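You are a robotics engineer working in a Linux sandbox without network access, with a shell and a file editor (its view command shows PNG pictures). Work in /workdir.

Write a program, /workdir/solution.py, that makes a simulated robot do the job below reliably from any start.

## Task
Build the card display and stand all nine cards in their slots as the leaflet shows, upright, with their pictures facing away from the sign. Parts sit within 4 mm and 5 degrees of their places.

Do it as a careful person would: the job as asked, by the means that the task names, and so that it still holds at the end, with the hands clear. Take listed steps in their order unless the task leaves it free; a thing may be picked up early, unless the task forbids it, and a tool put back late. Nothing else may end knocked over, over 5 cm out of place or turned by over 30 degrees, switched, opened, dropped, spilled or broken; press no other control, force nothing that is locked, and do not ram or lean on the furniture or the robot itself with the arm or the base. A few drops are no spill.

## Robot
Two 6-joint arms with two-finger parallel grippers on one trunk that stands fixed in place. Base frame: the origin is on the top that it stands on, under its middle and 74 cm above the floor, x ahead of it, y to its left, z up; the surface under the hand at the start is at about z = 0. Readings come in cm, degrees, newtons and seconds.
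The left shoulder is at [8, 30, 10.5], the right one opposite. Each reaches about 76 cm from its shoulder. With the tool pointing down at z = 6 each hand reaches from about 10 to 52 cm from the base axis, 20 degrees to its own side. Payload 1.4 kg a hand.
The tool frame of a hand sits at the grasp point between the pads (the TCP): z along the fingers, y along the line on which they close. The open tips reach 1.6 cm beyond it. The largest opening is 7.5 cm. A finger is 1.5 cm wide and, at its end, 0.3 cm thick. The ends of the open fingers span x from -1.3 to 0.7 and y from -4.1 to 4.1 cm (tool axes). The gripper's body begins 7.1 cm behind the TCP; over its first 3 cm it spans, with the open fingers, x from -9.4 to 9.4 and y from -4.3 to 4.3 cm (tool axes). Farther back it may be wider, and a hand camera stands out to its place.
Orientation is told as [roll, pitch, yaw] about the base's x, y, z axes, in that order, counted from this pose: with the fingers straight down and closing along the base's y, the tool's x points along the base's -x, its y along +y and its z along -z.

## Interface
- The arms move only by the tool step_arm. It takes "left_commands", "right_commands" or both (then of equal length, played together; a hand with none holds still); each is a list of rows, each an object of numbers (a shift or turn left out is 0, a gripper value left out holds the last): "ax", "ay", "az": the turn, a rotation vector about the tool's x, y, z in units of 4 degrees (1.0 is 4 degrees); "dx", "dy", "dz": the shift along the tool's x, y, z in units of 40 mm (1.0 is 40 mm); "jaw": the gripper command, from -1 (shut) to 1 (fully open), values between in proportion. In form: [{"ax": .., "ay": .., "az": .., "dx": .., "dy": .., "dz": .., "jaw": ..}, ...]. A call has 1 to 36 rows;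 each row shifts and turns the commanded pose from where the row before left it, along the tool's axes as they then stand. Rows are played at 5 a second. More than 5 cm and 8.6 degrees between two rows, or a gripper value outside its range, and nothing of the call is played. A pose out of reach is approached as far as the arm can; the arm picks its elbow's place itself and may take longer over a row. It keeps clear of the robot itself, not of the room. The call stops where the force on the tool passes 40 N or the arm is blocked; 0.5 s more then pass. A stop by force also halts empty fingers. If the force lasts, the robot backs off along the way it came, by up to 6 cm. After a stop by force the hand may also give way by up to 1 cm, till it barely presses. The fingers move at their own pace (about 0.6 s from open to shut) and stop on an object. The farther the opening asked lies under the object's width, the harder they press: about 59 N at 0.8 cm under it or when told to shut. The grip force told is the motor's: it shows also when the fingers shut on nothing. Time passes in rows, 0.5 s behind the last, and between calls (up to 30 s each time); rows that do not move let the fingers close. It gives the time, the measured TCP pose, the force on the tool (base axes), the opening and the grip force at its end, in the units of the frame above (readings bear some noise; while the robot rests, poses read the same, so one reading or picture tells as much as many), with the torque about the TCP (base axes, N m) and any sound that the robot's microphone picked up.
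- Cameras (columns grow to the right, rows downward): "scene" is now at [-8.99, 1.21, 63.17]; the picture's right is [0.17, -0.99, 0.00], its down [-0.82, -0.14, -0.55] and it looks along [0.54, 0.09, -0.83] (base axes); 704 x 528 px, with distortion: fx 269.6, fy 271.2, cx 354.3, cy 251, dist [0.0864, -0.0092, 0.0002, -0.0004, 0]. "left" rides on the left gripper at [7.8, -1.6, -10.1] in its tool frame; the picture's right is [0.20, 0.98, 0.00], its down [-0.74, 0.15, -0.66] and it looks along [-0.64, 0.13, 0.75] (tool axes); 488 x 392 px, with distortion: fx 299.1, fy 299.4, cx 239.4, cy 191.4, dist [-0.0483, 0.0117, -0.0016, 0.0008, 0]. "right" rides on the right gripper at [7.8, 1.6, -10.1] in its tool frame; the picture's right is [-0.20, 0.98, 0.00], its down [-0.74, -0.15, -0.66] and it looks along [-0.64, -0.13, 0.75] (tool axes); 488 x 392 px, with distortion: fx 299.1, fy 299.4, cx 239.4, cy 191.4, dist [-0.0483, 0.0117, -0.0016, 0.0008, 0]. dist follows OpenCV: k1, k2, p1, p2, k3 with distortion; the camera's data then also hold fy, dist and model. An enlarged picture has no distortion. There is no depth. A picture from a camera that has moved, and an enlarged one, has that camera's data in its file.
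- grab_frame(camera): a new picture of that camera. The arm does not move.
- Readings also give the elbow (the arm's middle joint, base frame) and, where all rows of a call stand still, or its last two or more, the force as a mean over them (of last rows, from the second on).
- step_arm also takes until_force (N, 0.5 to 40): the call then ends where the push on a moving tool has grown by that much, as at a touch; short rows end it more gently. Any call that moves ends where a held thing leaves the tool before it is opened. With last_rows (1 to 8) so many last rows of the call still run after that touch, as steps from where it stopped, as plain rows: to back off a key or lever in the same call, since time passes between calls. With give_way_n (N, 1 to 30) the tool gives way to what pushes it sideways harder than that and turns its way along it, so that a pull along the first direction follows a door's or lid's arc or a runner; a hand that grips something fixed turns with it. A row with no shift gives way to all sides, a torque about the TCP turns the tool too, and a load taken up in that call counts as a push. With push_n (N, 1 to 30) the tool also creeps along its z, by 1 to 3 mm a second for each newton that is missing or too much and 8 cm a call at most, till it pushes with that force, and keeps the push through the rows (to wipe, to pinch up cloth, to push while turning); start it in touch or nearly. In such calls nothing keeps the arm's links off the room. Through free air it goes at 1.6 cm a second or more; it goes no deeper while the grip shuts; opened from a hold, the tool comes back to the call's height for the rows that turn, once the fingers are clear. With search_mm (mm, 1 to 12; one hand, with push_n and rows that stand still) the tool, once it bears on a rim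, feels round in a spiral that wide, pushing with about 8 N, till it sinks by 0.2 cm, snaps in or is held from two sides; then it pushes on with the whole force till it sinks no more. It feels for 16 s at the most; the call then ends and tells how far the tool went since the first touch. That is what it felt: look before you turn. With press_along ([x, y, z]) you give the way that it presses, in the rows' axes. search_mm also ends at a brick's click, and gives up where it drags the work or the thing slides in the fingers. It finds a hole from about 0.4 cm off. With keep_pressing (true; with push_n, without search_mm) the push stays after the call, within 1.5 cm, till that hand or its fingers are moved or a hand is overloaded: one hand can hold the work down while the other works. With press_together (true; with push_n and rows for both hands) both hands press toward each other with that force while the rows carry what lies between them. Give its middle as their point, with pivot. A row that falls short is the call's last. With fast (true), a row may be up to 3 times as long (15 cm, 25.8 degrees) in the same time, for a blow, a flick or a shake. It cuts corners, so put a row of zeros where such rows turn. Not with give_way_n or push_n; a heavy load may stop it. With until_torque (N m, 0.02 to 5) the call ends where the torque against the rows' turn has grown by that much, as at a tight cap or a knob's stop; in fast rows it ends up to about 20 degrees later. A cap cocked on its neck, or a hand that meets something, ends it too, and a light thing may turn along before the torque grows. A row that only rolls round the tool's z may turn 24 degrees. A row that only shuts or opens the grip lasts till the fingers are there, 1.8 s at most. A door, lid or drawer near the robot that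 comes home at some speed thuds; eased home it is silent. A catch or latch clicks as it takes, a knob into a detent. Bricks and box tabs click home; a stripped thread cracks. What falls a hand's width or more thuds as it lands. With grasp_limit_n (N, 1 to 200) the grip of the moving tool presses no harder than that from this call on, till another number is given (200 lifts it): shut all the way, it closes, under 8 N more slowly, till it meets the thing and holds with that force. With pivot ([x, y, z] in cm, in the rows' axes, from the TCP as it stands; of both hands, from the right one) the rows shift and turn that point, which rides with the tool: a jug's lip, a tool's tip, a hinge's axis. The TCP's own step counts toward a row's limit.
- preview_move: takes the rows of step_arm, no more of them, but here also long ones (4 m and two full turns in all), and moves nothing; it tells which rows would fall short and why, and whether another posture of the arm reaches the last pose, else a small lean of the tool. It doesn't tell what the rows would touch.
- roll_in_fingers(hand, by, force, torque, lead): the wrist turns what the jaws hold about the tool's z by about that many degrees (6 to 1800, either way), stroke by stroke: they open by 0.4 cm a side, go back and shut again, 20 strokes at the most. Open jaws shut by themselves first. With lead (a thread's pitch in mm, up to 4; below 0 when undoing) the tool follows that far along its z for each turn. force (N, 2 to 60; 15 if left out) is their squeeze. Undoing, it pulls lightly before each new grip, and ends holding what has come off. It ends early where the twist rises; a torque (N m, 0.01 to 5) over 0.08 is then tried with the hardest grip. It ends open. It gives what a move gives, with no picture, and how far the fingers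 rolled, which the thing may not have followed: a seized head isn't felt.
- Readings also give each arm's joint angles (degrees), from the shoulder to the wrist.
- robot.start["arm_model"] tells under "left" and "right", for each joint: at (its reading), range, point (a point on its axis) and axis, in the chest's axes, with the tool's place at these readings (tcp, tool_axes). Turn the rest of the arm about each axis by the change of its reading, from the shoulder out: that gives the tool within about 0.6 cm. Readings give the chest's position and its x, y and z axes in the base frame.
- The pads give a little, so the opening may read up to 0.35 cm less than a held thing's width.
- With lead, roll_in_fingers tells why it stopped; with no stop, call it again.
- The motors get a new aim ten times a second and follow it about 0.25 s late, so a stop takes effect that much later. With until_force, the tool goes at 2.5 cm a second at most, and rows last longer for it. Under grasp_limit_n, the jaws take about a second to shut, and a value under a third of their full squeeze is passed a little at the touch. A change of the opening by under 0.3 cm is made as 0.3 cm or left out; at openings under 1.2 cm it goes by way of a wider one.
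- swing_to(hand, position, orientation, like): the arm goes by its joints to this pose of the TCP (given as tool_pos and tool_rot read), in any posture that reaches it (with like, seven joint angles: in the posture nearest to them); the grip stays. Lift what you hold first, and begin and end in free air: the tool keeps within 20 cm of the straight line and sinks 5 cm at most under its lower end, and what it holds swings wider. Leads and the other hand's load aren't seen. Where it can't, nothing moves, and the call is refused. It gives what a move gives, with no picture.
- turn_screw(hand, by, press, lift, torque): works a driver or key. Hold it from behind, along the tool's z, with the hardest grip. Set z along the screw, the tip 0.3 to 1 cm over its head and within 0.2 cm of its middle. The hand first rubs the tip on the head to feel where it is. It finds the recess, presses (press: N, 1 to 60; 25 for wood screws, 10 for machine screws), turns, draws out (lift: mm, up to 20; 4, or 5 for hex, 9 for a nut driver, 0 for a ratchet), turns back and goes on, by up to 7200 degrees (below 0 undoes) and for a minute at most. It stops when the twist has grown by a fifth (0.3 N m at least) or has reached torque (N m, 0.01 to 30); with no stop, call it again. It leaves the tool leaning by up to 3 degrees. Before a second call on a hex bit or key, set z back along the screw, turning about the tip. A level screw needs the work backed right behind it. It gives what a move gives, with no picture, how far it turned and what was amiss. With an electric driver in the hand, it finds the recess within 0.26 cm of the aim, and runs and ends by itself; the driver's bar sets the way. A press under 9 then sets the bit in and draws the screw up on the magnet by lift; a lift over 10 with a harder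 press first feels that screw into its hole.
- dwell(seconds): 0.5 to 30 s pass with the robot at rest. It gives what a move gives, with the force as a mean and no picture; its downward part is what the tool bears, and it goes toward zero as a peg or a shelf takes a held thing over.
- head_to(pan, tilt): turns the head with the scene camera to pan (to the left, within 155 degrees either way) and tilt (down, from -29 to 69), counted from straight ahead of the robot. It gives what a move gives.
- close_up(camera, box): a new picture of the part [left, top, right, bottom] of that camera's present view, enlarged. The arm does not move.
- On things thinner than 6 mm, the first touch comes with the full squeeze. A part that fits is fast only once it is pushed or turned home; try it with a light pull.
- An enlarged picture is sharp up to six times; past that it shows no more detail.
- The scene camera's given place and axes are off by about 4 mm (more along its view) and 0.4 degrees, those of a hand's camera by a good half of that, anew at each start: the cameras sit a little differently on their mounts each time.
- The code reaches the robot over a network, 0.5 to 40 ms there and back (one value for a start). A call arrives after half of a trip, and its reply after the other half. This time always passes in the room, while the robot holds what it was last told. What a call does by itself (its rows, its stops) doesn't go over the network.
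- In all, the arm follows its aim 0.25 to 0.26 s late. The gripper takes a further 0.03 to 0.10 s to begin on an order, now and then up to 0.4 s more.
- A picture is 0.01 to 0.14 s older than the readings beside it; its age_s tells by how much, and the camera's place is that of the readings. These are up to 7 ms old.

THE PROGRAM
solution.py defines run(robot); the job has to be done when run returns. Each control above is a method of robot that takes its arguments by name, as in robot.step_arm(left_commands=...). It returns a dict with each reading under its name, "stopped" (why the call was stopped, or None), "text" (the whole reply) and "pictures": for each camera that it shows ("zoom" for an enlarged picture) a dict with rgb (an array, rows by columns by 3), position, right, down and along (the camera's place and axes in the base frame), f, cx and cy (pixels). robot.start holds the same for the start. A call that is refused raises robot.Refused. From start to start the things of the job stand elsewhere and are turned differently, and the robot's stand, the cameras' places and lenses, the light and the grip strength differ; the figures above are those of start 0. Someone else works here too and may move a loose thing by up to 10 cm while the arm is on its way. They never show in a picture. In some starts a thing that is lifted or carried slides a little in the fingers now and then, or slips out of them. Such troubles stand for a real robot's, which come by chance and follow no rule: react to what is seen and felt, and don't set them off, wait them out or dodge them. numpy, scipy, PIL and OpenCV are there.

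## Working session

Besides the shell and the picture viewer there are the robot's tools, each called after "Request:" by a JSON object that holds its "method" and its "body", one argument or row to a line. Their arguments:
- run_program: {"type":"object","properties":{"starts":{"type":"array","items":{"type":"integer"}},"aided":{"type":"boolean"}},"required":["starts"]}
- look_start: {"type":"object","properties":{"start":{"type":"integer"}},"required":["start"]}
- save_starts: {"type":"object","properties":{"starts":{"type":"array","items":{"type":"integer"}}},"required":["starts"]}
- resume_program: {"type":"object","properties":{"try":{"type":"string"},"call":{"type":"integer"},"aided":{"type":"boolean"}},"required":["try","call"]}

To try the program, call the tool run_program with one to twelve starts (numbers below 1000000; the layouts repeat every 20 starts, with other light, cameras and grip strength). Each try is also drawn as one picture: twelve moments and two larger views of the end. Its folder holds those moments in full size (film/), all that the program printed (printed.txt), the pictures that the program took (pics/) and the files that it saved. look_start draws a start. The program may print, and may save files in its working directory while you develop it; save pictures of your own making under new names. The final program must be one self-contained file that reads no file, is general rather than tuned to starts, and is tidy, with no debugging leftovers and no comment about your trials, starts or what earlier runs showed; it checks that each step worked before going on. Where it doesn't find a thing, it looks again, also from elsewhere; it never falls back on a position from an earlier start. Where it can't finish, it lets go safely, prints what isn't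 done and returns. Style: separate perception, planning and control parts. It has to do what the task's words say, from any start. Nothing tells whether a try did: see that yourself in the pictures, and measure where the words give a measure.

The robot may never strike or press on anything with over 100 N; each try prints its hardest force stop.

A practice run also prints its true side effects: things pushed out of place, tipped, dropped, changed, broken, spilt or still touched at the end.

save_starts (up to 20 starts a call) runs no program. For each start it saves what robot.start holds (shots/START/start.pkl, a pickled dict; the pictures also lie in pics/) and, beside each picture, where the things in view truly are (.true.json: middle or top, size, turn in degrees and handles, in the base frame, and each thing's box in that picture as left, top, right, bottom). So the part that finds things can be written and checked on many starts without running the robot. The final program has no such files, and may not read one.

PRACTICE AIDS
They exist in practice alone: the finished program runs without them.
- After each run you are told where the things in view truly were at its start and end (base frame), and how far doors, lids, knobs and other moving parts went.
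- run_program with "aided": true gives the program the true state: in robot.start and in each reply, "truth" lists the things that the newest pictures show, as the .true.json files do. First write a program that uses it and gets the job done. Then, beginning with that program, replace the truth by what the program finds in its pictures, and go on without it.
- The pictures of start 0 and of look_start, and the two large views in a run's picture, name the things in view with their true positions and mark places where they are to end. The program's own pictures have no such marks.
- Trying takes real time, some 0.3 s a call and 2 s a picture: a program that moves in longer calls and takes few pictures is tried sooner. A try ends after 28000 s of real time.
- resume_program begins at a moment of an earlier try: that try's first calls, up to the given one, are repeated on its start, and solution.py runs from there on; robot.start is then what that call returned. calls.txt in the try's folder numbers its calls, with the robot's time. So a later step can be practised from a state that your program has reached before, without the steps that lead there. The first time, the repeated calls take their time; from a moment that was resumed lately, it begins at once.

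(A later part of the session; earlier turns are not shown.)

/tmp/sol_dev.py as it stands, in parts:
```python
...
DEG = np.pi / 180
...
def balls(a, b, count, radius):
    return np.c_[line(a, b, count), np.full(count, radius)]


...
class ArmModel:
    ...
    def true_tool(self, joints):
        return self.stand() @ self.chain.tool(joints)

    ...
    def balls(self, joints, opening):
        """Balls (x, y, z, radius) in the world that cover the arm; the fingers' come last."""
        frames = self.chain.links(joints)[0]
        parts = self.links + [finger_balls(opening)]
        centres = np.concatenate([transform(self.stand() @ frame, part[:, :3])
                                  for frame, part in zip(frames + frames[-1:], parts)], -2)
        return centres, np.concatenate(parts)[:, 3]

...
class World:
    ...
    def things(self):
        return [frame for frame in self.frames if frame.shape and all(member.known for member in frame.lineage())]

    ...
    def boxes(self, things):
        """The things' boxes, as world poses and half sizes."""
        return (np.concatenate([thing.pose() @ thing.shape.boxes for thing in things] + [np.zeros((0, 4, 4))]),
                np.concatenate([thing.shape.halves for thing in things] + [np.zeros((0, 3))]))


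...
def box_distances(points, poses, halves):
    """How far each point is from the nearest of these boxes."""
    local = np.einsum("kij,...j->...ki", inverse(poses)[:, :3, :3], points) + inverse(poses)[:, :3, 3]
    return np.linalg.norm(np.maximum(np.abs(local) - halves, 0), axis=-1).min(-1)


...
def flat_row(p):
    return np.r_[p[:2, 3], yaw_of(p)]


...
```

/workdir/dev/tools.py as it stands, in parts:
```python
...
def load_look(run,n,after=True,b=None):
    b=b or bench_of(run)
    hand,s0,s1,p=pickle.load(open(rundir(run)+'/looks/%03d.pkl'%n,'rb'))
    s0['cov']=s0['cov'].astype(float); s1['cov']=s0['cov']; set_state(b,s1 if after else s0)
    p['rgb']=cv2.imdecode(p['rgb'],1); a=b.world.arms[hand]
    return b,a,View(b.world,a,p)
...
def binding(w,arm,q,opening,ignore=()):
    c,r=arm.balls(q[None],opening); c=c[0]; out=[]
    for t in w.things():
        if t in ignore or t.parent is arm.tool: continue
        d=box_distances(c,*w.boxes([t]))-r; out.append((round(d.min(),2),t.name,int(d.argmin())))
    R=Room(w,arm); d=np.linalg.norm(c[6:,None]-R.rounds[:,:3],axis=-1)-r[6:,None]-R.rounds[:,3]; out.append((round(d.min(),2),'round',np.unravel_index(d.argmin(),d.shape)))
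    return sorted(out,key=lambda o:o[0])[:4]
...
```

```bash
cd /workdir; cat src/60_control.py src/75_hands.py | cut -c1-200 | head -330
```

```text
# ======================================================================================
# Control
# ======================================================================================

STIFFNESS = np.array([80, 80, 80, 10, 10, 10]) * DEG           # N m for each degree that a joint is held back
STICTION = np.array([0.3, 0.7, 0.45, 0.5, 0.45, 0.42])         # how far a command leads when a joint breaks away
JOINT_LAG = np.array([0.155, 0.5, 0.33, 0.22, 0.235, 0.21])    # how far friction holds a moving joint back
JOINT_SCATTER = np.array([0.1, 0.2, 0.15, 0.17, 0.17, 0.17])   # how exactly a joint can be set
JOINT_SETS = np.array(list(itertools.product((0, 1), repeat=6)), bool)
ROW_SHIFT, ROW_TURN, MOST_ROWS = 4.0, 4 * DEG, 36
NO_WRENCH = np.zeros(6)


class Trouble(Exception):
    """A step did not work."""


class Stopped(Trouble):
    """The robot ended a move early."""


class Astray(Trouble):
    """A thing is not where it was thought to be."""

    def __init__(self, thing):
        super().__init__(f"the {thing.name} is not where it should be")
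        self.thing = thing


class Sag:
    """Learns how far an arm's joints come to rest from their commands, friction aside."""

    def __init__(self):
        self.samples, self.weights = np.zeros((0, 3, 6)), np.zeros((0, 6))

    def kinship(self, postures):
        squares = np.sum((postures[..., None, :] - self.samples[:, 0]) ** 2, -1)
        return 0.1 * np.exp(-squares / 10000) + 0.01 * np.exp(-squares / 200)

    def note(self, posture, miss, moved):
        self.samples = np.concatenate([self.samples[-150:], [[posture, miss, np.where(moved, 0.2, 3.0) ** 2]]])
        postures, misses, variances = self.samples.transpose(1, 0, 2)
        kinship = self.kinship(postures)
        self.weights = np.transpose([np.linalg.solve(kinship + np.diag(variance), miss)
                                     for variance, miss in zip(variances.T, misses.T)])

    def at(self, postures):
        return self.kinship(postures) @ self.weights


class Driver:
    """Sends the arms through postures, and keeps the world's model up with the readings."""

    def __init__(self, robot, world):
        self.robot, self.world = robot, world
        self.commands = {arm: arm.read for arm in world.arms.values()}
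        self.sags = {arm: Sag() for arm in world.arms.values()}
        self.habits = {arm: np.eye(4) for arm in world.arms.values()}      # what else it takes to arrive, hereabouts

    def call(self, control, **arguments):
        try:
            return getattr(self.robot, control)(**arguments)
        except self.robot.Refused as refusal:
            raise Trouble(f"{control} was refused: {refusal}") from refusal

    def note(self, reply):
        for hand, arm in self.world.arms.items():
            arm.moved_to(read_pose(reply[hand + "_tool_pos"], reply[hand + "_tool_rot"]))
            arm.opening = max(reply[hand + "_width"], 0.0)
        return reply

    def wait(self, seconds):
        self.note(self.call("dwell", seconds=seconds))

    def picture(self, arm, box=None):
        """A picture, taken when the arm is at rest where it was last read."""
        for _ in range(4):
            if box is None:
                picture = self.call("grab_frame", camera=arm.hand)["pictures"][arm.hand]
            else:
                picture = self.call("close_up", camera=arm.hand, box=box)["pictures"]["zoom"]
            shift, turn = size_of(inverse(arm.read @ arm.given_camera) @ camera_pose(picture))
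            if shift < 0.35 and turn < 0.4 * DEG:
                break
            say('!! not at rest',shift,turn/DEG)  # dbg
            self.wait(1.0)
        return picture

    def lead(self, arm, postures, wrench=NO_WRENCH):
        """How far commands have to lead for the tool to bear its load, and to press with this torque and force."""
        wrench, part = np.broadcast_to(wrench, np.shape(postures)), arm.held()
        if part:
            lever = arm.chain.tool(postures)[..., :3, :3] @ transform(part.local, part.shape.middle[None])[0] / 100
            wrench = wrench + part.shape.weight * np.concatenate([np.cross(lever, Z), 0 * lever + Z], -1)
        torques = np.einsum("...ij,...i->...j", arm.chain.rates(postures), wrench * [1, 1, 1, 0.01, 0.01, 0.01]) / DEG
        return self.sags[arm].at(postures) + torques / STIFFNESS

    def play(self, arm, commands, opening=None, **options):
        """One row for each of these joint commands, or more where a step is too long for a row."""
        chain = arm.chain
        path = [chain.solve(self.commands[arm])]
        for command in np.clip(chain.solve(arm.reading(np.array(commands)) @ self.habits[arm]), chain.low, chain.high):
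            shift, turn = size_of(inverse(chain.tool(path[-1])) @ chain.tool(command))
            length = max(shift / 4.6, turn / (8.2 * DEG))
            path += list(line(path[-1], command, 2 if length < 1 else 3 + int(length))[1:])
        for first in range(1, len(path), MOST_ROWS):
            self.send(arm, chain.tool(np.array(path[first:first + MOST_ROWS])), opening, **options)

    def send(self, arm, tools, opening, **options):
        steps = inverse(np.concatenate([[self.commands[arm]], tools[:-1]])) @ tools
        rows = [dict(zip(("dx", "dy", "dz", "ax", "ay", "az"), map(float, row)))
                for row in np.c_[steps[:, :3, 3] / ROW_SHIFT, turn_of(steps) / ROW_TURN]]
        if opening is not None:
            rows[0]["jaw"] = float(np.clip(2 * opening / OPEN - 1, -1, 1))
        reply = self.note(self.call("step_arm", **{arm.hand + "_commands": rows}, **options))
        reason = reply["stopped"] or ("a row was out of reach" if "out of reach" in reply["text"] else None)
        if reason: say('!! stopped',arm.joints,[l for l in reply['text'].split('\n') if 'out of reach' in l])  # dbg
        self.commands[arm] = arm.read if reason else tools[-1]
        if reason:
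            raise Stopped(f"the {arm.hand} arm was stopped: {reason}")

    def anchor(self, arm):
        """In free air: name the pose outright, so that the rows that follow start from a known command."""
        tool = arm.read
        try:
            self.note(self.call("swing_to", hand=arm.hand, position=tool[:3, 3].tolist(),
                                orientation=pose_angles(tool).tolist()))
        except Trouble as trouble:
            say('!! anchor',trouble)  # dbg
            return
        self.commands[arm] = tool

    def set_fingers(self, arm, opening, **options):
        self.send(arm, self.commands[arm][None], opening, **options)

    def glide(self, arm, postures, wrench=NO_WRENCH, opening=None):
        """Through postures that lie close together, one a row, leading each joint by its friction."""
        postures = np.asarray(postures)
        heading = np.clip(np.diff(np.vstack([arm.joints, postures]), axis=0) / 0.08, -1, 1)
        self.play(arm, postures + self.lead(arm, postures, wrench) + JOINT_LAG * heading, opening)

    def follow(self, arm, way, speed=1.0, opening=None):
        """Through free air along straight joint moves, slowing down at each corner."""
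        postures, self.habits[arm] = [arm.joints], np.eye(4)
        for corner in way:
            start = postures[-1]
            tools = arm.chain.tool(line(start, corner, 21))
            shifts, turns = size_of(inverse(tools[:-1]) @ tools[1:])
            pace = max(shifts.max() / 3.0, turns.max() / (5.3 * DEG))
            share = np.linspace(0, 1, 3 + int(20 * pace / speed))[1:, None]
            postures += list(start + (corner - start) * share * share * (3 - 2 * share))
        postures, last_leg = np.array(postures[1:] + 2 * postures[-1:]), postures[-1] - start
        heading = np.clip(np.diff(np.vstack([arm.joints, postures]), axis=0) / 0.08, -1, 1)
        heading[-3:] = np.clip(last_leg, -1, 1)
        self.play(arm, postures + self.lead(arm, postures) + JOINT_LAG * heading, opening)
        miss = postures[-1] - arm.joints
        shift, turn = size_of(inverse(arm.chain.tool(arm.joints)) @ arm.chain.tool(postures[-1]))
        if shift > 1.8 or turn > 3.5 * DEG:
            say('!! miss',miss,arm.joints,shift,turn/DEG)  # dbg
            raise Stopped(f"the {arm.hand} arm did not arrive")
        sag = self.sags[arm]
        sag.note(arm.joints, sag.at(arm.joints) + np.clip(miss, -0.7, 0.7), np.abs(last_leg) > 2.0)
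        self.make_up_for(arm, miss, 0.0)

    def make_up_for(self, arm, miss, share):
        """Add a miss to the commands from now on, but only this share of what friction may account for."""
        by_friction = np.clip(miss, -0.6, 0.6)
        here, there = arm.chain.tool(arm.joints + np.outer((0, 1), share * by_friction + 0.8 * (miss - by_friction)))
        self.habits[arm] = self.habits[arm] @ inverse(here) @ there

    def drag(self, arm, tools, middle):
        """Move something over the table through these tool poses, pressing ever harder while its middle lags."""
        wrench, opening = np.array([0, 0, 0, 0, 0, 1.0]), arm.opening
        for goal in tools:
            for _ in range(5):
                self.glide(arm, [arm.solve(goal)], wrench)
                tool, rates = arm.tool.pose(), arm.chain.rates(arm.joints)[2:5]
                lag = np.r_[turn_of(goal @ inverse(tool))[2], (goal - tool)[:2, 3]]
                wrench[2:5] += 0.7 * np.linalg.solve(rates / STIFFNESS @ rates.T * (1, 0.01, 0.01) / DEG, lag)
                wrench[2:5] /= max(1.0, abs(wrench[2]) / 1.8, np.linalg.norm(wrench[3:5]) / 16)
                off = np.linalg.norm(((goal - tool) @ middle)[:2, 3]) + 12 * abs(lag[0])
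                say('   drag',flat_row(tool@middle)/[1,1,DEG],flat_row(goal@middle)/[1,1,DEG],wrench[2:5],'z %.2f'%(tool-goal)[2,3],arm.opening)  # dbg
                if off < 1.0:
                    break
            if off > 3.0 or arm.opening < opening - 0.9:
                return

    def settle(self, arm, tool, frame, tolerances, tries=10):
        """Nudge the joints until a frame that rides with the tool is as near its goal as the tolerances ask."""
        goal = arm.solve(tool)
        to_frame = adjoint(inverse(shifted(frame, -tool[:3, 3])))
        rates = to_frame @ arm.chain.rates(goal) / tolerances[:, None]
        for _ in range(tries):
            miss = rates @ (goal - arm.joints)
            if miss @ miss < 1:
                return True
            steps = [np.linalg.solve((rates * chosen).T @ (rates * chosen) + np.eye(6), (rates * chosen).T @ miss)
                     for chosen in JOINT_SETS[1:]]
            costs = [np.sum((miss - rates @ step) ** 2) + 0.5 * np.sum((rates * chosen * JOINT_SCATTER) ** 2)
                     for step, chosen in zip(steps, JOINT_SETS[1:])]
            step, chosen = steps[np.argmin(costs)], JOINT_SETS[1 + np.argmin(costs)]
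            target = arm.joints + step
            rest = target + self.lead(arm, target)
            self.play(arm, [rest + 1.3 * STICTION * np.sign(step) * chosen, rest, rest])
            self.make_up_for(arm, target - arm.joints, 0.3)
        return False


IN_HAND = np.array([0.7 * DEG, 2.0 * DEG, 0.7 * DEG, 0.25, 0.04, 0.25])   # doubts about a held part, in the tool's axes
SLIDING = np.array([0, 3.5 * DEG, 0, 0.4, 0, 0.4])                        # how it may slide between the pads
GRIP_LEEWAY = np.array([1.5 * DEG, 2 * DEG, 1.5 * DEG, 0.25, 0.15, 0.25])
WALL_LEEWAY = np.array([2 * DEG, 2 * DEG, 1.5 * DEG, 0.4, 0.08, 0.2])
PUSH_DOWN = np.r_[0, 0, 0, -Z]
SOFT_GRIP, FULL_GRIP = 2, 200
PUSH_OPENING, PAST_UPRIGHT = 1.0, 0.12      # a card that is pushed this far past its slot's middle stays up
PUSH_POINTS = np.outer((-0.4, 1.5), Z)      # from where to where along the tool a finger meets the card
GIVE = 25.0         # a pressing arm bends by a cm for so many newtons without its readings showing it


def around(point, size):
    return point + size * np.array(list(itertools.product((-1, 1), repeat=3)))


def grips_something(arm, width):
    """Whether the shut fingers are as far apart as a thing of this width leaves them."""
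    return max(width - 0.45, 0.07) < arm.opening < width + 0.25


class Hands:
    """Taking, handing over and putting in; each is checked, and raises Trouble if it did not work."""

    def __init__(self, bench):
        self.bench, self.world, self.driver = bench, bench.world, bench.driver

    def station(self, part, leg, where, depth):
        return Station(Room(self.world, leg.arm, [part], other_arm=False), part.shape, where, depth, leg.grips())

    def line_to(self, arm, tool, step=0.5):
        """Postures on the straight line from where the tool is to this pose."""
        goal = arm.solve(tool)
        start = arm.true_tool(arm.joints)
        shares = np.linspace(0, 1, 2 + int(np.linalg.norm(tool[:3, 3] - start[:3, 3]) / step))[1:, None]
        moves = pose(start[:3, 3] + shares * (tool - start)[:3, 3], shares * turn_of(tool @ inverse(start)))
        postures = arm.solve(moves @ shifted(start, -start[:3, 3]))
        if not arm.slack(postures).min() > 0:
            raise Trouble(f"the {arm.hand} arm cannot reach")
        return np.vstack([postures, goal])

    def approach(self, arm, thing, grip, way_out, opening, leeway, pause=0.0):
        """Bring the open fingers round a thing: look from a little way off, then go in straight."""
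        bench, planned = self.bench, thing.pose() @ grip
        way = straight_way(Room(self.world, arm, other_arm=False), planned, way_out, 4, 9, opening)
        bench.make_way(arm, way, opening)
        bench.go(arm, way[-1], opening)
        watched = bench.base if thing.parent is bench.base else thing
        bench.matches.pop(watched, None)
        bench.look(arm)
        if bench.matches.get(watched, 1) < SEEN and thing.parent is not bench.other(arm).tool:
            raise Astray(watched)
        observers = [each for each in [bench.other(arm)] if not each.held()]
        bench.measure(lambda: self.world.errors(thing, arm.tool, planned, 0.6 * leeway), self.world.family(thing),
                      [around(planned[:3, 3], 5)], observers, 2)
        tool = thing.pose() @ grip
        say('  approach',arm.hand,thing.name,'way',len(way),'moved',(inverse(planned)@tool)[:3,3],'match',bench.matches.get(thing))  # dbg
        if np.linalg.norm((tool - planned)[:3, 3]) > 2.0:
            raise Trouble(f"the {thing.name} has moved")
        self.driver.glide(arm, self.line_to(arm, shifted(tool, (len(way) - 1) * 0.45 * way_out), 1.0))
        self.driver.glide(arm, self.line_to(arm, shifted(tool, pause * way_out), 0.6))
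        if np.linalg.norm(arm.tool.pose()[:3, 3] - tool[:3, 3] - pause * way_out) > 1.0:
            self.withdraw(arm, way_out)
            raise Trouble(f"something is in the way at the {thing.name}")
        self.driver.settle(arm, shifted(tool, pause * way_out), shifted(tool, pause * way_out), leeway, 6)
        return tool

    def withdraw(self, arm, way_out, least=4.0, most=8.0):
        room = Room(self.world, arm)
        way = straight_way(room, arm.true_tool(arm.joints), way_out, least, most, arm.opening, arm.load())
        self.driver.glide(arm, way)

    def close(self, arm, width):
        self.driver.set_fingers(arm, 0.0, grasp_limit_n=FULL_GRIP)
        say('  closed',arm.opening,'of',width)  # dbg
        return grips_something(arm, width)

    def relax(self, arm):
        """Stop pressing, so that nothing springs when the fingers open."""
        self.driver.play(arm, [arm.joints + self.driver.lead(arm, arm.joints)] * 2)

    def grasp(self, part, leg, tool, way_out):
        """Close the fingers on a part. The pads bring it into their plane; within that it stays as it was."""
        arm = leg.arm
        tool = self.approach(arm, part, inverse(part.pose()) @ tool, way_out, finger_opening(leg.width), GRIP_LEEWAY)
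        off = inverse(arm.tool.pose()) @ tool
        if not self.close(arm, leg.width) or arm.opening > leg.width + 0.1:      # missed, or caught askew
            self.driver.set_fingers(arm, finger_opening(leg.width))
            self.withdraw(arm, way_out)
            raise Astray(part)
        in_plane = pose(off[:3, 3] * (1, 0, 1), turn_of(off) * Y)
        self.world.attach(part, arm.tool, in_plane @ inverse(leg.grip), np.zeros(6))
        self.world.loosen(part, IN_HAND, inverse(part.local))
        part.width = leg.width

    def sees_held(self, arm, least_looseness):
        """Look how the held part sits in the fingers. Tells whether it was seen there."""
        part, bench = arm.held(), self.bench
        if not grips_something(arm, part.width):
            raise Astray(part)
        for looseness in (least_looseness, 2.5 * least_looseness):
            self.world.loosen(part, looseness * SLIDING, inverse(part.local))
            bench.matches.pop(part, None)
            before = part.local  # dbg
            bench.look(arm)
            say('  in hand',part.name,bench.matches.get(part),(part.local@inverse(before))[:3,3],turn_of(part.local@inverse(before))/DEG)  # dbg
            if bench.matches.get(part, 1) > SEEN:
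                return True
        return False

    def inspect(self, arm):
        """Make sure how the held part sits in the fingers, if need be with the other hand's camera."""
        part = arm.held()
        if not self.sees_held(arm, 1.0):
            self.world.loosen(part, SLIPPED, inverse(part.local))
            self.bench.look_at(part, (20, 40))
            say('  other hand',self.bench.matches.get(part))  # dbg
            if self.bench.matches.get(part, 0) < SEEN:
                raise Astray(part)

    def take(self, part, leg):
```

```bash
cd /workdir/dev; grep "^leaflet" ../runs/062_start130/log.txt; cat > t112.py <<'EOF'
from tools import *
b,arm,v=load_look('062_start130',255,True); w=b.world
q=np.array([-14.48,48.31,55.79,40.63,53.84,-41.64]); m=np.array([-0.19,1.69,0.64,0.03,0.27,-0.19])
for qq in (q,q+m):
    print(binding(w,b.right,qq,5.5)); print(b.right.true_tool(qq)[:3,3])
c,r=b.right.balls(q[None],5.5); print([len(l) for l in b.right.links])
for t in w.things():
    d=box_distances(c[0],*w.boxes([t]))-r
    if d.min()<4: i=d.argmin(); print(t.name,i,d.min(),c[0][i],r[i])
print(flat_row(b.leaflet.local)/[1,1,DEG])
EOF
python3 t112.py; sed -n 255,260p ../runs/062_start130/calls.txt | cut -c1-300; grep -h '!! miss' ../runs/05[01]_*/log.txt ../runs/06[012]_*/log.txt | cut -c1-150
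```

```text
leaflet [ 50.16 -49.33 125.56] [ 50.23 -49.15 125.81] (np.float64(220.0), np.float64(0.9823208665305918), np.float64(117.11059063673021))
leaflet [ 49.94 -49.2  125.83] [ 49.86 -49.29 125.6 ] (np.float64(259.0), np.float64(0.96990723798634), np.float64(134.65597463846208))
[(np.float64(0.91), 'leaflet', 6), (np.float64(5.05), 'shelf', 48), (np.float64(5.37), 'shelf', 46), (np.float64(6.52), 'green tray', 48)]
[ 63.35 -37.1    8.44]
[(np.float64(0.59), 'leaflet', 6), (np.float64(3.15), 'shelf', 46), (np.float64(3.42), 'shelf', 46), (np.float64(4.52), 'green tray', 48)]
[ 63.01 -37.27   6.38]
[6, 8, 4, 28]
leaflet 6 0.9104965168515271 [ 26.74 -35.53  28.34] 5.0
[ 49.73 -49.36 125.32]
255 500.9 s grab_frame
256 509.5 s step_arm
257 510.3 s swing_to
258 511.0 s swing_to
259 520.2 s step_arm
260 522.3 s step_arm
!! miss [ 0.22  1.75  0.3  -0.4   0.57  0.33] [-14.9   47.96  56.86  40.72  53.69 -42.06] 1.8601714819804445 1.9081409694127613
!! miss [-0.19  1.69  0.64  0.03  0.27 -0.19] [-14.48  48.31  55.79  40.63  53.84 -41.64] 2.0847622351721604 2.2689855703981845
```

```bash
cd /workdir; sed -n 1,140p src/50_planning.py; cat src/30_kinematics.py | sed -n 60,133p
```

```text
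# ======================================================================================
# Planning
# ======================================================================================

LEVERS = np.array([1.0, 1.0, 0.8, 0.5, 0.4, 0.3])     # about how many cm a degree of each joint sweeps
TRUNK = balls((0, 0, 0), (-4, 0, 60), 16, 5.5)
WIDE_GAP, NARROW_GAP, LEAST_GAP, LEAST_SLACK = 2.8, 1.3, 0.05, 1.5

# Gaps to the leaflet, and what they count as. It is known less exactly than the rest, so more room is
# kept where there is some; where there is none, the room that the arms' models allow in excess is given up.
LEAFLET_GAPS = (-20.0, -0.5, 0.1, 0.9, 2.0, 3.5, 200.0), (-19.0, 0.03, 0.25, 0.55, 1.3, 2.8, 199.0)


class Room:
    """All that one arm has to keep clear of."""

    def __init__(self, world, arm, ignore=(), other_arm=True):
        self.arm = arm
        things = [thing for thing in world.things() if thing not in ignore and arm.tool not in thing.lineage()]
        self.poses, self.halves = world.boxes(things)
        self.of_leaflet = np.repeat([t.name == "leaflet" for t in things], [len(t.shape.boxes) for t in things]) > 0
        feet = [balls(each.chain.foot * (1, 1, 0.3), each.chain.foot, 2, 6.0) for each in world.arms.values()]
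        self.rounds = np.vstack([TRUNK] + feet)
        for each in world.arms.values():
            if each is not arm and other_arm:
                self.add_arm(each, each.joints, each.opening)

    def add_arm(self, arm, joints, opening):
        centres, radii = arm.balls(joints, opening)
        count = sum(map(len, arm.links))
        keep = (np.arange(len(radii)) < count) | (np.arange(len(radii)) % 2 == 0)
        rows = np.concatenate([centres, np.broadcast_to(radii[:, None] + 1.2, centres.shape[:-1] + (1,))], -1)
        self.rounds = np.vstack([self.rounds, rows[..., keep, :].reshape(-1, 4)])

    def distances(self, centres, radii, rounds=True):
        """How far each ball is from the nearest thing, or from the table top."""
        points = centres.reshape(-1, 3).astype(np.float32)
        result, to_leaflet = points[:, 2].copy(), np.zeros(len(points), np.float32)
        to_box = inverse(self.poses).astype(np.float32)
        turns, shifts = to_box[:, :3, :3].transpose(2, 1, 0).reshape(3, -1), to_box[:, :3, 3].T.ravel()
        halves, middles = self.halves.T.ravel().astype(np.float32), self.rounds[:, :3].T.astype(np.float32)
        for first in range(0, len(points), 2000):
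            some, nearest = points[first:first + 2000], result[first:first + 2000]
            beyond = np.maximum(np.abs(some @ turns + shifts) - halves, 0).reshape(len(some), 3, -1)
            squares = np.einsum("nik,nik->nk", beyond, beyond)
            to_leaflet[first:first + 2000] = np.sqrt(squares[:, self.of_leaflet].min(1, initial=1e4))
            squares[:, self.of_leaflet] = 1e4
            np.minimum(nearest, np.sqrt(squares.min(1, initial=1e4)), out=nearest)
            if rounds:
                squares = (some * some).sum(1)[:, None] - 2 * some @ middles + (middles * middles).sum(0)
                to_rounds = np.sqrt(np.abs(squares)) - self.rounds[:, 3].astype(np.float32)
                np.minimum(nearest, to_rounds.min(1), out=nearest)
        gaps, leaflet_gaps = (each.reshape(centres.shape[:-1]) - radii for each in (result, to_leaflet))
        return np.minimum(gaps, np.interp(leaflet_gaps, *LEAFLET_GAPS))

    def gaps(self, joints, opening, load=None):
        """The arm's least distance from everything in each posture, with the part that it carries."""
        if not len(joints):
            return np.zeros(0)
        centres, radii = self.arm.balls(joints, opening)
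        upper = len(self.arm.links[0])
        hand = sum(map(len, self.arm.links[:3]))
        radii = radii + np.where(np.arange(len(radii)) < hand, 0.6, 0.0)
        if load is not None:
            centres = np.concatenate([centres, transform(self.arm.true_tool(joints), load)], -2)
            radii = np.r_[radii, np.full(len(load), 0.15)]
        folded = np.linalg.norm(centres[:, hand:, None] - centres[:, None, :upper], axis=-1).min(-1)
        return np.minimum.reduce([self.distances(centres[:, upper:], radii[upper:]).min(-1),
                                  self.distances(centres[:, :upper], radii[:upper], rounds=False).min(-1),
                                  (folded - radii[hand:] - radii[0]).min(-1)])


def close_to_home(arm, postures):
    """Walls are not modelled, so the hand goes no farther out than the work itself makes it."""
    tools = arm.true_tool(postures)
    return np.linalg.norm(tools[..., :2, 3] - arm.chain.foot[:2], axis=-1) < 56


def joint_line(a, b, step):
    return line(a, b, 2 + int(np.linalg.norm((b - a) * LEVERS) / step))


class Router:
    """Finds a way through the room from one posture to another."""

    def __init__(self, room, opening, gap, random):
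        self.room, self.opening, self.gap, self.random, self.load = room, opening, gap, random, room.arm.load()

    def reach(self, a, b):
        """The last free posture on the line from a to b. The gap asked for narrows towards the way's ends."""
        postures = joint_line(a, b, 1.2)
        from_ends = np.linalg.norm((postures[:, None] - self.ends) * LEVERS, axis=-1)
        wanted = np.minimum(np.interp(from_ends, (10, 16), (0.75, self.gap)),
                            self.end_gaps - 0.1 + 0.12 * from_ends).min(1)
        for first in range(1, len(postures), 12):
            some = slice(first, first + 12)
            fine = ((self.room.gaps(postures[some], self.opening, self.load) > wanted[some])
                    & (self.room.arm.slack(postures[some]) > self.least_slack))
            if not fine.all():
                return postures[max(first + fine.argmin() - 2, 0)]
        return b

    def free(self, a, b):
        return self.reach(a, b) is b

    def route(self, start, goal, tries):
        self.set_ends(start, goal)
        if self.free(start, goal):
            return [start, goal]
        out, back = self.escape(start), self.escape(goal)
        way = self.connect(out[-1], back[-1], tries)
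        return way and out[:-1] + way + back[-2::-1]

    def set_ends(self, start, goal):
        self.ends = np.array([start, goal])
        self.end_gaps = self.room.gaps(self.ends, self.opening, self.load)
        self.least_slack = min(self.room.arm.slack(self.ends).min() - 1, 0.0)

    def escape(self, posture):
        """Moves out of a tight place to where there is the most room: short ones, or long ones in the pads' plane."""
        way, arm, random = [posture], self.room.arm, self.random
        shares = np.arange(1, 13)[:, None, None] / 12
        for _ in range(6):
            gap = self.room.gaps(way[-1][None], self.opening, self.load)[0]
            if gap > self.gap:
                break
            steps = unit(random.standard_normal((80, 6))) / LEVERS * random.uniform(1, 4, (80, 1))
            slides = pose(shares * random.normal(0, 7, (200, 3)) * (1, 0, 1),
                          shares * random.normal(0, 0.2, (200, 1)) * Y)
            moves = np.concatenate([way[-1] + shares * steps, arm.solve(arm.true_tool(way[-1]) @ slides)], 1)
            moves = moves[:, (arm.slack(moves).min(0) > min(arm.slack(way[-1]) - 0.5, 1.0))
                          & (np.abs(moves[-1] - way[-1]).max(1) < 50)]
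            for index in (11, 5, 2, 8, 0, 1, 3, 4, 6, 7, 9, 10):
                least = gap + 0.03 if index == 11 else min(gap - 0.05, 0.75)
                moves = moves[:, self.room.gaps(moves[index], self.opening, self.load) > least]
            if moves.size:
                lengths = np.linalg.norm((moves[-1] - way[-1]) * LEVERS, axis=1)
                gaps = self.room.gaps(moves[-1], self.opening, self.load)
        x = -np.cos(a[5]) * up[2] - np.sin(a[5]) * np.cross(z, up[2])
        frames = [from_axes(ahead[k], side, up[k], origin) for k, origin in enumerate((shoulder, elbow, pitch))]
        frames.append(from_axes(x, np.cross(z, x), z, wrist + self.tool_ahead * z + self.tool_below * x))
        points = np.stack(np.broadcast_arrays(self.foot, shoulder, elbow, pitch, wrist, wrist), -2)
        axes = np.stack(np.broadcast_arrays(Z, side, side, side, up[2], z), -2) * self.signs[:, None]
        return frames, points, axes

    def tool(self, joints):
        return self.links(joints)[0][-1]

    def solve(self, tool):
        """Joint angles for a tool pose, elbow up; stretched where it is out of reach."""
        x, z = tool[..., :3, 0], tool[..., :3, 2]
        wrist = tool[..., :3, 3] - self.tool_ahead * z - self.tool_below * x - self.foot
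        out = unit(wrist * [1, 1, 0])
        side = np.cross(Z, out)
        sideways = np.sum(z * side, -1)
        ahead = unit(z - sideways[..., None] * side)
        up = np.cross(ahead, side)
        pitch = np.arctan2(-ahead[..., 2], np.sum(ahead * out, -1))
        roll = np.arctan2(-np.sum(x * np.cross(z, up), -1), -np.sum(x * up, -1))
        reach = wrist - self.wrist_link * ahead
        r, h = np.sum(reach * out, -1) - self.shoulder, reach[..., 2]
        cosine = (r * r + h * h - self.upper_arm ** 2 - self.forearm ** 2) / (2 * self.upper_arm * self.forearm)
        bend = np.arccos(np.clip(cosine, -1, 1))
        lean = np.arctan2(r, h) - np.arctan2(self.forearm * np.sin(bend), self.upper_arm + self.forearm * np.cos(bend))
        elbow = bend + self.forearm_rise - np.pi / 2
        angles = [np.arctan2(out[..., 1], out[..., 0]), lean, elbow, pitch - lean - elbow,
                  np.arcsin(np.clip(sideways, -1, 1)), roll]
        return np.stack(angles, -1) / DEG * self.signs + SQUARE

    def rates(self, joints):
        """The tool's (turn, shift) in the world for one degree of each joint."""
        frames, points, axes = self.links(joints)
        shifts = np.cross(axes, frames[-1][..., None, :3, 3] - points)
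        return np.swapaxes(np.concatenate([axes, shifts], -1), -1, -2) * DEG


def balls(a, b, count, radius):
    return np.c_[line(a, b, count), np.full(count, radius)]


FINGER_TIP, FINGER_ROOT = 1.6, -6.6
FINGER_OUTLINE = [(FINGER_TIP, 0.7, -0.7), (0.0, 0.8, -1.8), (-2.0, 0.9, -3.5), (-4.0, 1.0, -5.6),
                  (-5.4, 1.1, -7.8), (FINGER_ROOT, 1.2, -9.4)]       # z, and x of both edges


def finger_thickness(z):
    return np.interp(z, [FINGER_ROOT, FINGER_TIP], [2.4, 0.3])


def finger_balls(opening):
    rows = []
    heights, fronts, backs = np.array(FINGER_OUTLINE[::-1]).T
    for z in (1.4, 0.7, 0.0, -0.9, -1.9, -3.0, -4.3, -5.8):
        radius = finger_thickness(z) / 2 + 0.05
        front, back = np.interp(z, heights, fronts) - radius, np.interp(z, heights, backs) + radius
        for y in (-opening / 2 - radius, opening / 2 + radius):
            rows.append(balls((front, y, z), (back, y, z), 2 + int((front - back) / 1.9), radius))
    for y in (-opening / 2 - 0.9, opening / 2 + 0.9):
        rows.append(balls((-8.8, y, -7.4), (-7.0, y, -7.6), 2, 1.1))
    return np.vstack(rows)


def link_balls(camera_side):
    """Balls that cover the upper arm, the forearm, the wrist and the gripper's body."""
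    camera = (8.8, 1.9 * camera_side, -11.2)
    gripper = [balls((0.2, y, -8.1), (-8.5, y, -8.1), 6, 1.2) for y in (-3.2, 0, 3.2)]
    gripper += [balls((-4.4, 0, -11.5), (-4.4, 0, -18), 3, 3.3), balls((-8.3, 0, -10.6), (-8.3, 0, -10.6), 1, 2.0),
                balls((0, 0.5 * camera_side, -12.5), camera, 5, 0.8), balls(camera, camera, 1, 1.8)]
    return [balls((0, 0, 5), (0, 0, 26.4), 6, 4.2),
            np.vstack([balls((0, 0, 0), (1, 0, 4), 2, 5.0), balls((6, 0, 6), (24.5, 0, 6), 6, 3.9)]),
            np.vstack([balls((0, 0, 0), (2, 0, 3), 2, 4.3), balls((7, 0, 5.5), (7, 0, 7.5), 2, 4.2)]),
            np.vstack(gripper)]
```

```bash
cd /workdir; cat > solution.py <<'EOF'
import numpy as np, cv2
def run(robot):
    print(robot.start["text"][:900])
    for k,(pan,tilt) in enumerate(((-45,40),)):
        r=robot.head_to(pan=pan,tilt=tilt)
        p=robot.grab_frame(camera="scene")["pictures"]["scene"]
        cv2.imwrite(f"head{k}.png",p["rgb"][:,:,::-1])
        d=np.array([25.5,-40.8,25.7])-p["position"]
        u=p["cx"]+p["f"]*(d@p["right"])/(d@p["along"]); v=p["cy"]+p["f"]*(d@p["down"])/(d@p["along"])
        z=robot.close_up(camera="scene",box=[int(u-70),int(v-52),int(u+70),int(v+52)])["pictures"]["zoom"]
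        cv2.imwrite(f"zoom{k}.png",z["rgb"][:,:,::-1])
EOF
```

```text
(no output)
```

Request:
{"method": "resume_program", "body": {
  "try": "062_start130",
  "call": 256
}}

```text
start 130: the program crashed; ended at 510 s after 1 calls; force stops 0; side effects: display leaflet is still touched; picture: runs/063_start130/film.png
truly, at the start (base frame, cm): display base middle [42.6, -9.6, 2.5], turned 130.0 degrees; stepped side middle [22.6, 22.3, 6.2], turned 135.0 degrees; sign post middle [10.3, 9.4, 10.5], turned 135.0 degrees; stepped side middle [19.7, 25.1, 6.2], turned 135.0 degrees; sign post middle [10.5, 15.6, 10.5], turned 135.0 degrees; display sign middle [61.5, -22.4, 2.8], turned -142.0 degrees; card shelf middle [73.4, -37.5, 1.3], turned -142.0 degrees; red tree card middle [24.7, 15.1, 5.0], turned 135.0 degrees; blue star card middle [29.1, 7.0, 5.0], turned 135.0 degrees; yellow bauble card middle [17.1, 7.5, 5.0], turned 135.0 degrees; card shelf middle [69.3, -32.3, 1.3], turned -142.0 degrees; green heart card middle [36.7, 14.6, 5.0], turned 135.0 degrees; pink snowman card middle [28.6, 18.9, 5.0], turned 135.0 degrees; purple wreath card middle [32.9, 10.8, 5.0], turned 135.0 degrees; card shelf middle [65.2, -27.1, 1.3], turned -142.0 degrees; orange gift card middle [25.2, 3.2, 5.0], turned 135.0 degrees
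truly, at the end (base frame, cm): display base middle [40.6, -15.4, 2.5], turned 54.0 degrees; stepped side middle [49.1, -6.8, 6.3], turned 54.0 degrees; sign post middle [10.2, 9.4, 10.5], turned 135.0 degrees; stepped side middle [34.9, -26.1, 6.3], turned 54.0 degrees; sign post middle [10.5, 15.6, 10.5], turned 135.0 degrees; display sign middle [61.5, -22.4, 2.8], turned -142.0 degrees; card shelf middle [73.4, -37.5, 1.3], turned -142.0 degrees; red tree card middle [24.7, 15.1, 5.0], turned 135.0 degrees; blue star card middle [29.1, 7.0, 5.0], turned 135.0 degrees; yellow bauble card middle [17.1, 7.5, 5.0], turned 135.0 degrees; card shelf middle [69.3, -32.3, 1.3], turned -142.0 degrees; green heart card middle [36.7, 14.6, 5.0], turned 135.0 degrees; pink snowman card middle [28.6, 19.0, 5.0], turned 135.0 degrees; purple wreath card middle [32.9, 10.8, 5.0], turned 135.0 degrees; card shelf middle [45.7, -19.1, 4.8], turned -126.0 degrees; orange gift card middle [25.2, 3.2, 5.0], turned 135.0 degrees
clock: 509.5
left_tool_pos: [43.16, 1.01, 12.65]
left_tool_rot: [25.8, -51.4, -123.1]
left_contact_force: [1.2, -0.6, -0.4]
left_mean force: [1.19, -0.28, 0.3]
left_torque: [0.02, 0.01, 0.03]
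left_width: 2.92
left_grasp_force: 0.2
left_joint angles: [26.0, 20.5, 0.0, 91.3, 36.9, 41.2, -70.1]
left_elbow: [16.1, 25.12, 35.2]
right_tool_pos: [63.32, -37.12, 8.96]
right_tool_rot: [-6.8, -49.5, 44.0]
right_contact_force: [-7.7, 2.3, 0.0]
right_mean force: [-7.86, 2.19, -0.19]
right_torque: [0.02, -0.02, 0.02]
right_width: 5.62
right_grasp_force: 0.0
right_joint angles: [-14.2, 45.4, 0.0, 58.7, 38.3, 54.6, -42.7]
right_elbow: [26.21, -35.1, 28.99]
right joints allow a turn about the tool's z of: [160.0, -70.0]
the right forearm leant on something, up to 9 N
chest position: [-0.01, -0.0, 10.49]
chest axes: [[1.0, 0.0, 0.0001], [0.0, 1.0, -0.0001], [-0.0001, 0.0001, 1.0]]
Traceback (most recent call last):
  File "solution.py", line 5, in run
    r=robot.head_to(pan=pan,tilt=tilt)
Refused: no such method
```

```bash
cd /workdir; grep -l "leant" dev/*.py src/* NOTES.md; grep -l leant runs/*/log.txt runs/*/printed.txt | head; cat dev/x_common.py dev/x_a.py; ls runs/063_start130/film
```

```text
runs/063_start130/printed.txt


import pickle, time, os, sys
np.set_printoptions(precision=2, suppress=True, linewidth=220)
_log=open('log.txt','w',buffering=1) if os.path.basename(os.path.dirname(os.getcwd()))=='runs' else sys.stdout
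def say(*a): print(*a,file=_log)
def overlay(world,view,things=None,s=1.5):
    im=cv2.resize(np.clip(view.rgb[:,:,::-1],0,255).astype(np.uint8),None,fx=s,fy=s,interpolation=cv2.INTER_CUBIC)
    things=things or world.things()
    if not things: return im
    sm=Samples(world,view,things,4.0)
    if len(sm.rows)==0: return im
    off,st=sm.candidates(2.0);f=(st*(np.abs(off)<1)).max(1)
    for p,k,w in zip(sm.pixels,f,sm.weight):
        cv2.circle(im,tuple(np.rint(((p+.5)*s-.5)*8).astype(int)),6,(0,255,0) if k>.4 else (0,255,255) if k>.2 else (255,0,255) if w>.4 else (255,160,0),-1,cv2.LINE_AA,3)
    return im
def state_of(b):
    w=b.world
    return dict(frames=[(f.name,w.frames.index(f.parent) if f.parent else None,f.local.copy(),f.known) for f in w.frames],cov=w.covariance.copy(),depths=[f.depth for f in w.frames],widths=[f.width for f in w.frames],homes=[[(p and w.frames.index(p),l,d) for p,l,d in f.homes] for f in w.frames],places=[w.frames.index(p.part) if p.part else None for p in b.job.places] if hasattr(b,'job') else [],sags={h:(b.driver.sags[a].samples,b.driver.sags[a].weights) for h,a in w.arms.items()},
                arms={h:(a.read.copy(),a.opening,a.balance.copy(),b.driver.commands[a].copy(),a.given_camera) for h,a in w.arms.items()})
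def set_state(b,s):
    w=b.world
    for f,(n,p,l,k) in zip(w.frames,s['frames']): f.name,f.parent,f.local,f.known=n,(None if p is None else w.frames[p]),l,k
    w.covariance=s['cov'].copy()
    for f,d in zip(w.frames,s.get('depths',[])): f.depth=d
    for f,d in zip(w.frames,s.get('widths',[])): f.width=d
    for f,d in zip(w.frames,s.get('homes',[])):
        f.homes=[(h[0] and w.frames[h[0]],*h[1:]) if len(h)==3 else (None,*h) if not h[1] else (lambda p:(p,inverse(p.pose())@h[0],h[1]))(b.white_tray if h[0][1,3]>1 else b.base) for h in d]
    if hasattr(b,'job'):
        for p,k in zip(b.job.places,s.get('places',[])): p.part=None if k is None else w.frames[k]
    for h,v in s.get('sags',{}).items(): g=b.driver.sags[w.arms[h]]; g.samples,g.weights=v
    for h,a in w.arms.items(): a.read,a.opening,a.balance,b.driver.commands[a],a.given_camera=s['arms'][h]
class Counted:
    def __init__(s,robot): s._r,s.n,s.start,s.Refused=robot,0,robot.start,robot.Refused
    def __getattr__(s,name):
        def call(**k):
            r=getattr(s._r,name)(**k); s.n+=1; return r
        return call
_look=Bench.look
def look(self,arm,*a,**k):
    os.makedirs('looks',exist_ok=True)
    pic=self.driver.picture; keep={}
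    def picture(*a,**k):
        p=pic(*a,**k); keep['p']=p; keep['s']=state_of(self); return p
    self.driver.picture=picture
    r=_look(self,arm,*a,**k); self.driver.picture=pic
    n=self.driver.robot.n
    p=dict(keep['p']); p['rgb']=cv2.imencode('.png',p['rgb'])[1]
    s1=state_of(self); s1['cov']=None; keep['s']['cov']=keep['s']['cov'].astype(np.float32)
    pickle.dump((arm.hand,keep['s'],s1,p),open('looks/%03d.pkl'%n,'wb'))
    say('  [%d] look'%n,arm.hand,'z%.1f'%(r[0].focal[0]/arm.lens.focal[0]),' '.join('%s %d/%.2f%s'%(g.name,f.total,f.overall,'' if f.good else 'X') for g,f in r[1].items() if f.total>5))
    return r
Bench.look=look
def checkpoint(b,name):
    b.driver.set_fingers(b.right,None)
    pickle.dump((b.driver.robot.n,state_of(b)),open('cp_%s.pkl'%name,'wb')); say('checkpoint',name,b.driver.robot.n)
def begin(robot,resume=None):
    robot=Counted(robot)
    if resume:
        run,name=resume
        robot.start=pickle.load(open(f'/workdir/runs/{run}/start.pkl','rb'))
    pickle.dump(robot.start,open('start.pkl','wb'))
    b=Bench(robot); b.job=Job(b)
    if resume:
        robot.n,s=pickle.load(open(f'/workdir/runs/{run}/cp_{name}.pkl','rb')); set_state(b,s)
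    return b
def report(b):
    say([(g.name,g.local[:2,3],round(yaw_of(g.local)/DEG,1)) for g in b.fixtures])
    for a in b.world.arms.values(): say(a.hand,a.zeros.local,a.mount.local[:3,3]-a.chain.foot,turn_of(a.mount.local)/DEG,(inverse(a.given_camera)@a.camera.local)[:3,3],np.sqrt(np.diag(b.world.covariance))[a.camera.unknowns][3:])
def off_of(h,part,place):
    o=inverse(aim_for(place,h.bench.base))@part.pose(); return o[:3,3],np.round(turn_of(o)/DEG,1)
def which(robot,pattern):
    """(run, checkpoint) whose saved readings match robot.start."""
    import glob
    q=np.r_[robot.start['right_tool_pos'],robot.start['left_tool_pos']]; best=(1e9,None)
    for f in glob.glob('/workdir/runs/%s/cp_*.pkl'%pattern):
        run=f.split('/')[-2]; s=pickle.load(open(f,'rb'))[1]
        if s['arms']['left'][0].shape!=(4,4): continue
        e=np.abs(q-np.concatenate([s['arms'][h][0][:3,3] for h in ('right','left')])).max()-1e-5*int(run[:3])
        best=min(best,(e,(run,os.path.basename(f)[3:-4])))
    say('resume',best); return best[1]
def _after(cls,name):
    f=getattr(cls,name)
    def g(self,*a,**k):
        say('>',name,'t=%.0f'%time.process_time()); r=f(self,*a,**k); b=self.bench
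        if isinstance(b.driver.robot,Counted): checkpoint(b,'%s%d'%(name,b.driver.robot.n+1))
        return r
    setattr(cls,name,g)
for _c,_n in ((Hands,'take'),(Hands,'hand_over'),(Job,'fill'),(Job,'mend'),(Job,'set_base'),(Job,'get_to_know')): _after(_c,_n)
_play=Driver.play; PLAYS=[]
def play(self,arm,commands,*a,**k):
    q0,c0=arm.joints.copy(),self.commands[arm].copy()
    try: return _play(self,arm,commands,*a,**k)
    finally:
        if isinstance(self.robot,Counted):
            h=arm.held(); f=sys._getframe(1)
            pickle.dump(dict(n=self.robot.n,hand=arm.hand,by=f.f_code.co_name+'<'+f.f_back.f_code.co_name,q0=q0,c0=c0,q=arm.joints.copy(),c=np.array(commands)[-8:],held=h and h.name,sag=self.sags[arm].at(arm.joints),lead=self.lead(arm,arm.joints),force=LAST.get(arm.hand+'_contact_force'),torque=LAST.get(arm.hand+'_torque'),ja=LAST.get(arm.hand+'_joint angles'),text=LAST.get('text')),open('plays.pkl','ab'))
Driver.play=play
_note=Driver.note; LAST={}
def note(self,reply): LAST.update({k:v for k,v in reply.items() if k!='pictures'}); return _note(self,reply)
Driver.note=note


def judge(b,j):
    """aided runs only: the true offsets at the end"""
    r=b.driver.robot; seen={}
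    def take(reply):
        t=reply.get('truth',[]); t=t.get('things',[]) if isinstance(t,dict) else t
        for x in t: seen[(x['name'],tuple(x['centre']))]=x
    take(r.grab_frame(camera='scene'))
    for place in (j.places[-1],j.places[-2],j.places[0]):
        if place.part:
            try: b.look_at(place.part,(16,24))
            except Trouble: pass
            for arm in b.world.arms.values(): take(r.close_up(camera=arm.hand,box=Sight(arm,transform(place.part.pose(),place.part.shape.skin)).box or [100,80,380,300]))
    base=[x for x in seen.values() if x['name']=='display base'][-1]
    yaw=yaw_of(b.base.pose())
    if abs(yaw/DEG-base['yaw'])>0.8: yaw=base['yaw']*DEG
    B=pose((*base['centre'][:2],0),yaw*Z); out=[]
    for p in j.places:
        key=p.kind.split()[0]; mid={'side':5.7,'shelf':.8,'post':10,'sign':2.25}.get(p.kind,4.25)
        c=[x for x in seen.values() if key in x['name'].split()[0 if 'card' in p.kind else -1]]
        if not c: out.append(p.name+' ?'); continue
        offs=[transform(inverse(B@p.local@pose(mid*Z)),np.array([x['centre']]))[0] for x in c]; k=int(np.argmin(np.linalg.norm(offs,axis=1)))
        dy=(c[k]['yaw']-yaw/DEG+180)%360-180; dy=0 if p.kind=='post' else (dy+90)%180-90 if p.kind=='shelf' else dy
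        say('truth',p.name,offs[k],'yaw %.0f'%dy,'tilt',c[k]['tilt'])
        if np.linalg.norm(offs[k])>0.3 or abs(dy)>3 or c[k]['tilt']>3: out.append('%s %.2f/%d/%.0f'%(p.name,np.linalg.norm(offs[k]),c[k]['tilt'],dy))
    print('truth:',out)


def run(robot):
    import traceback
    aided='truth' in robot.start
    b=begin(robot,which(robot,'[0-9]*') if robot.start['clock']>0 else None); j=b.job
    try:
        if b.base.known: j.get_to_know=lambda:None
        if any(p.part for p in j.places): j.set_base=lambda:None
        j.prepare(); j.build(); j.review()
    except Exception: say(traceback.format_exc()); print(traceback.format_exc()[-300:])
    j.finish()
    u=j.undone(); say('cpu',time.process_time(),'undone',u); print('undone',len(u),u[:1])
    if aided:
        try: judge(b,j)
        except Exception: print(traceback.format_exc()[-300:])
        j.finish()
00_0s.png
01_22s.png
02_64s.png
03_86s.png
04_114s.png
05_158s.png
06_195s.png
07_243s.png
08_294s.png
09_345s.png
10_435s.png
11_510s.png
```

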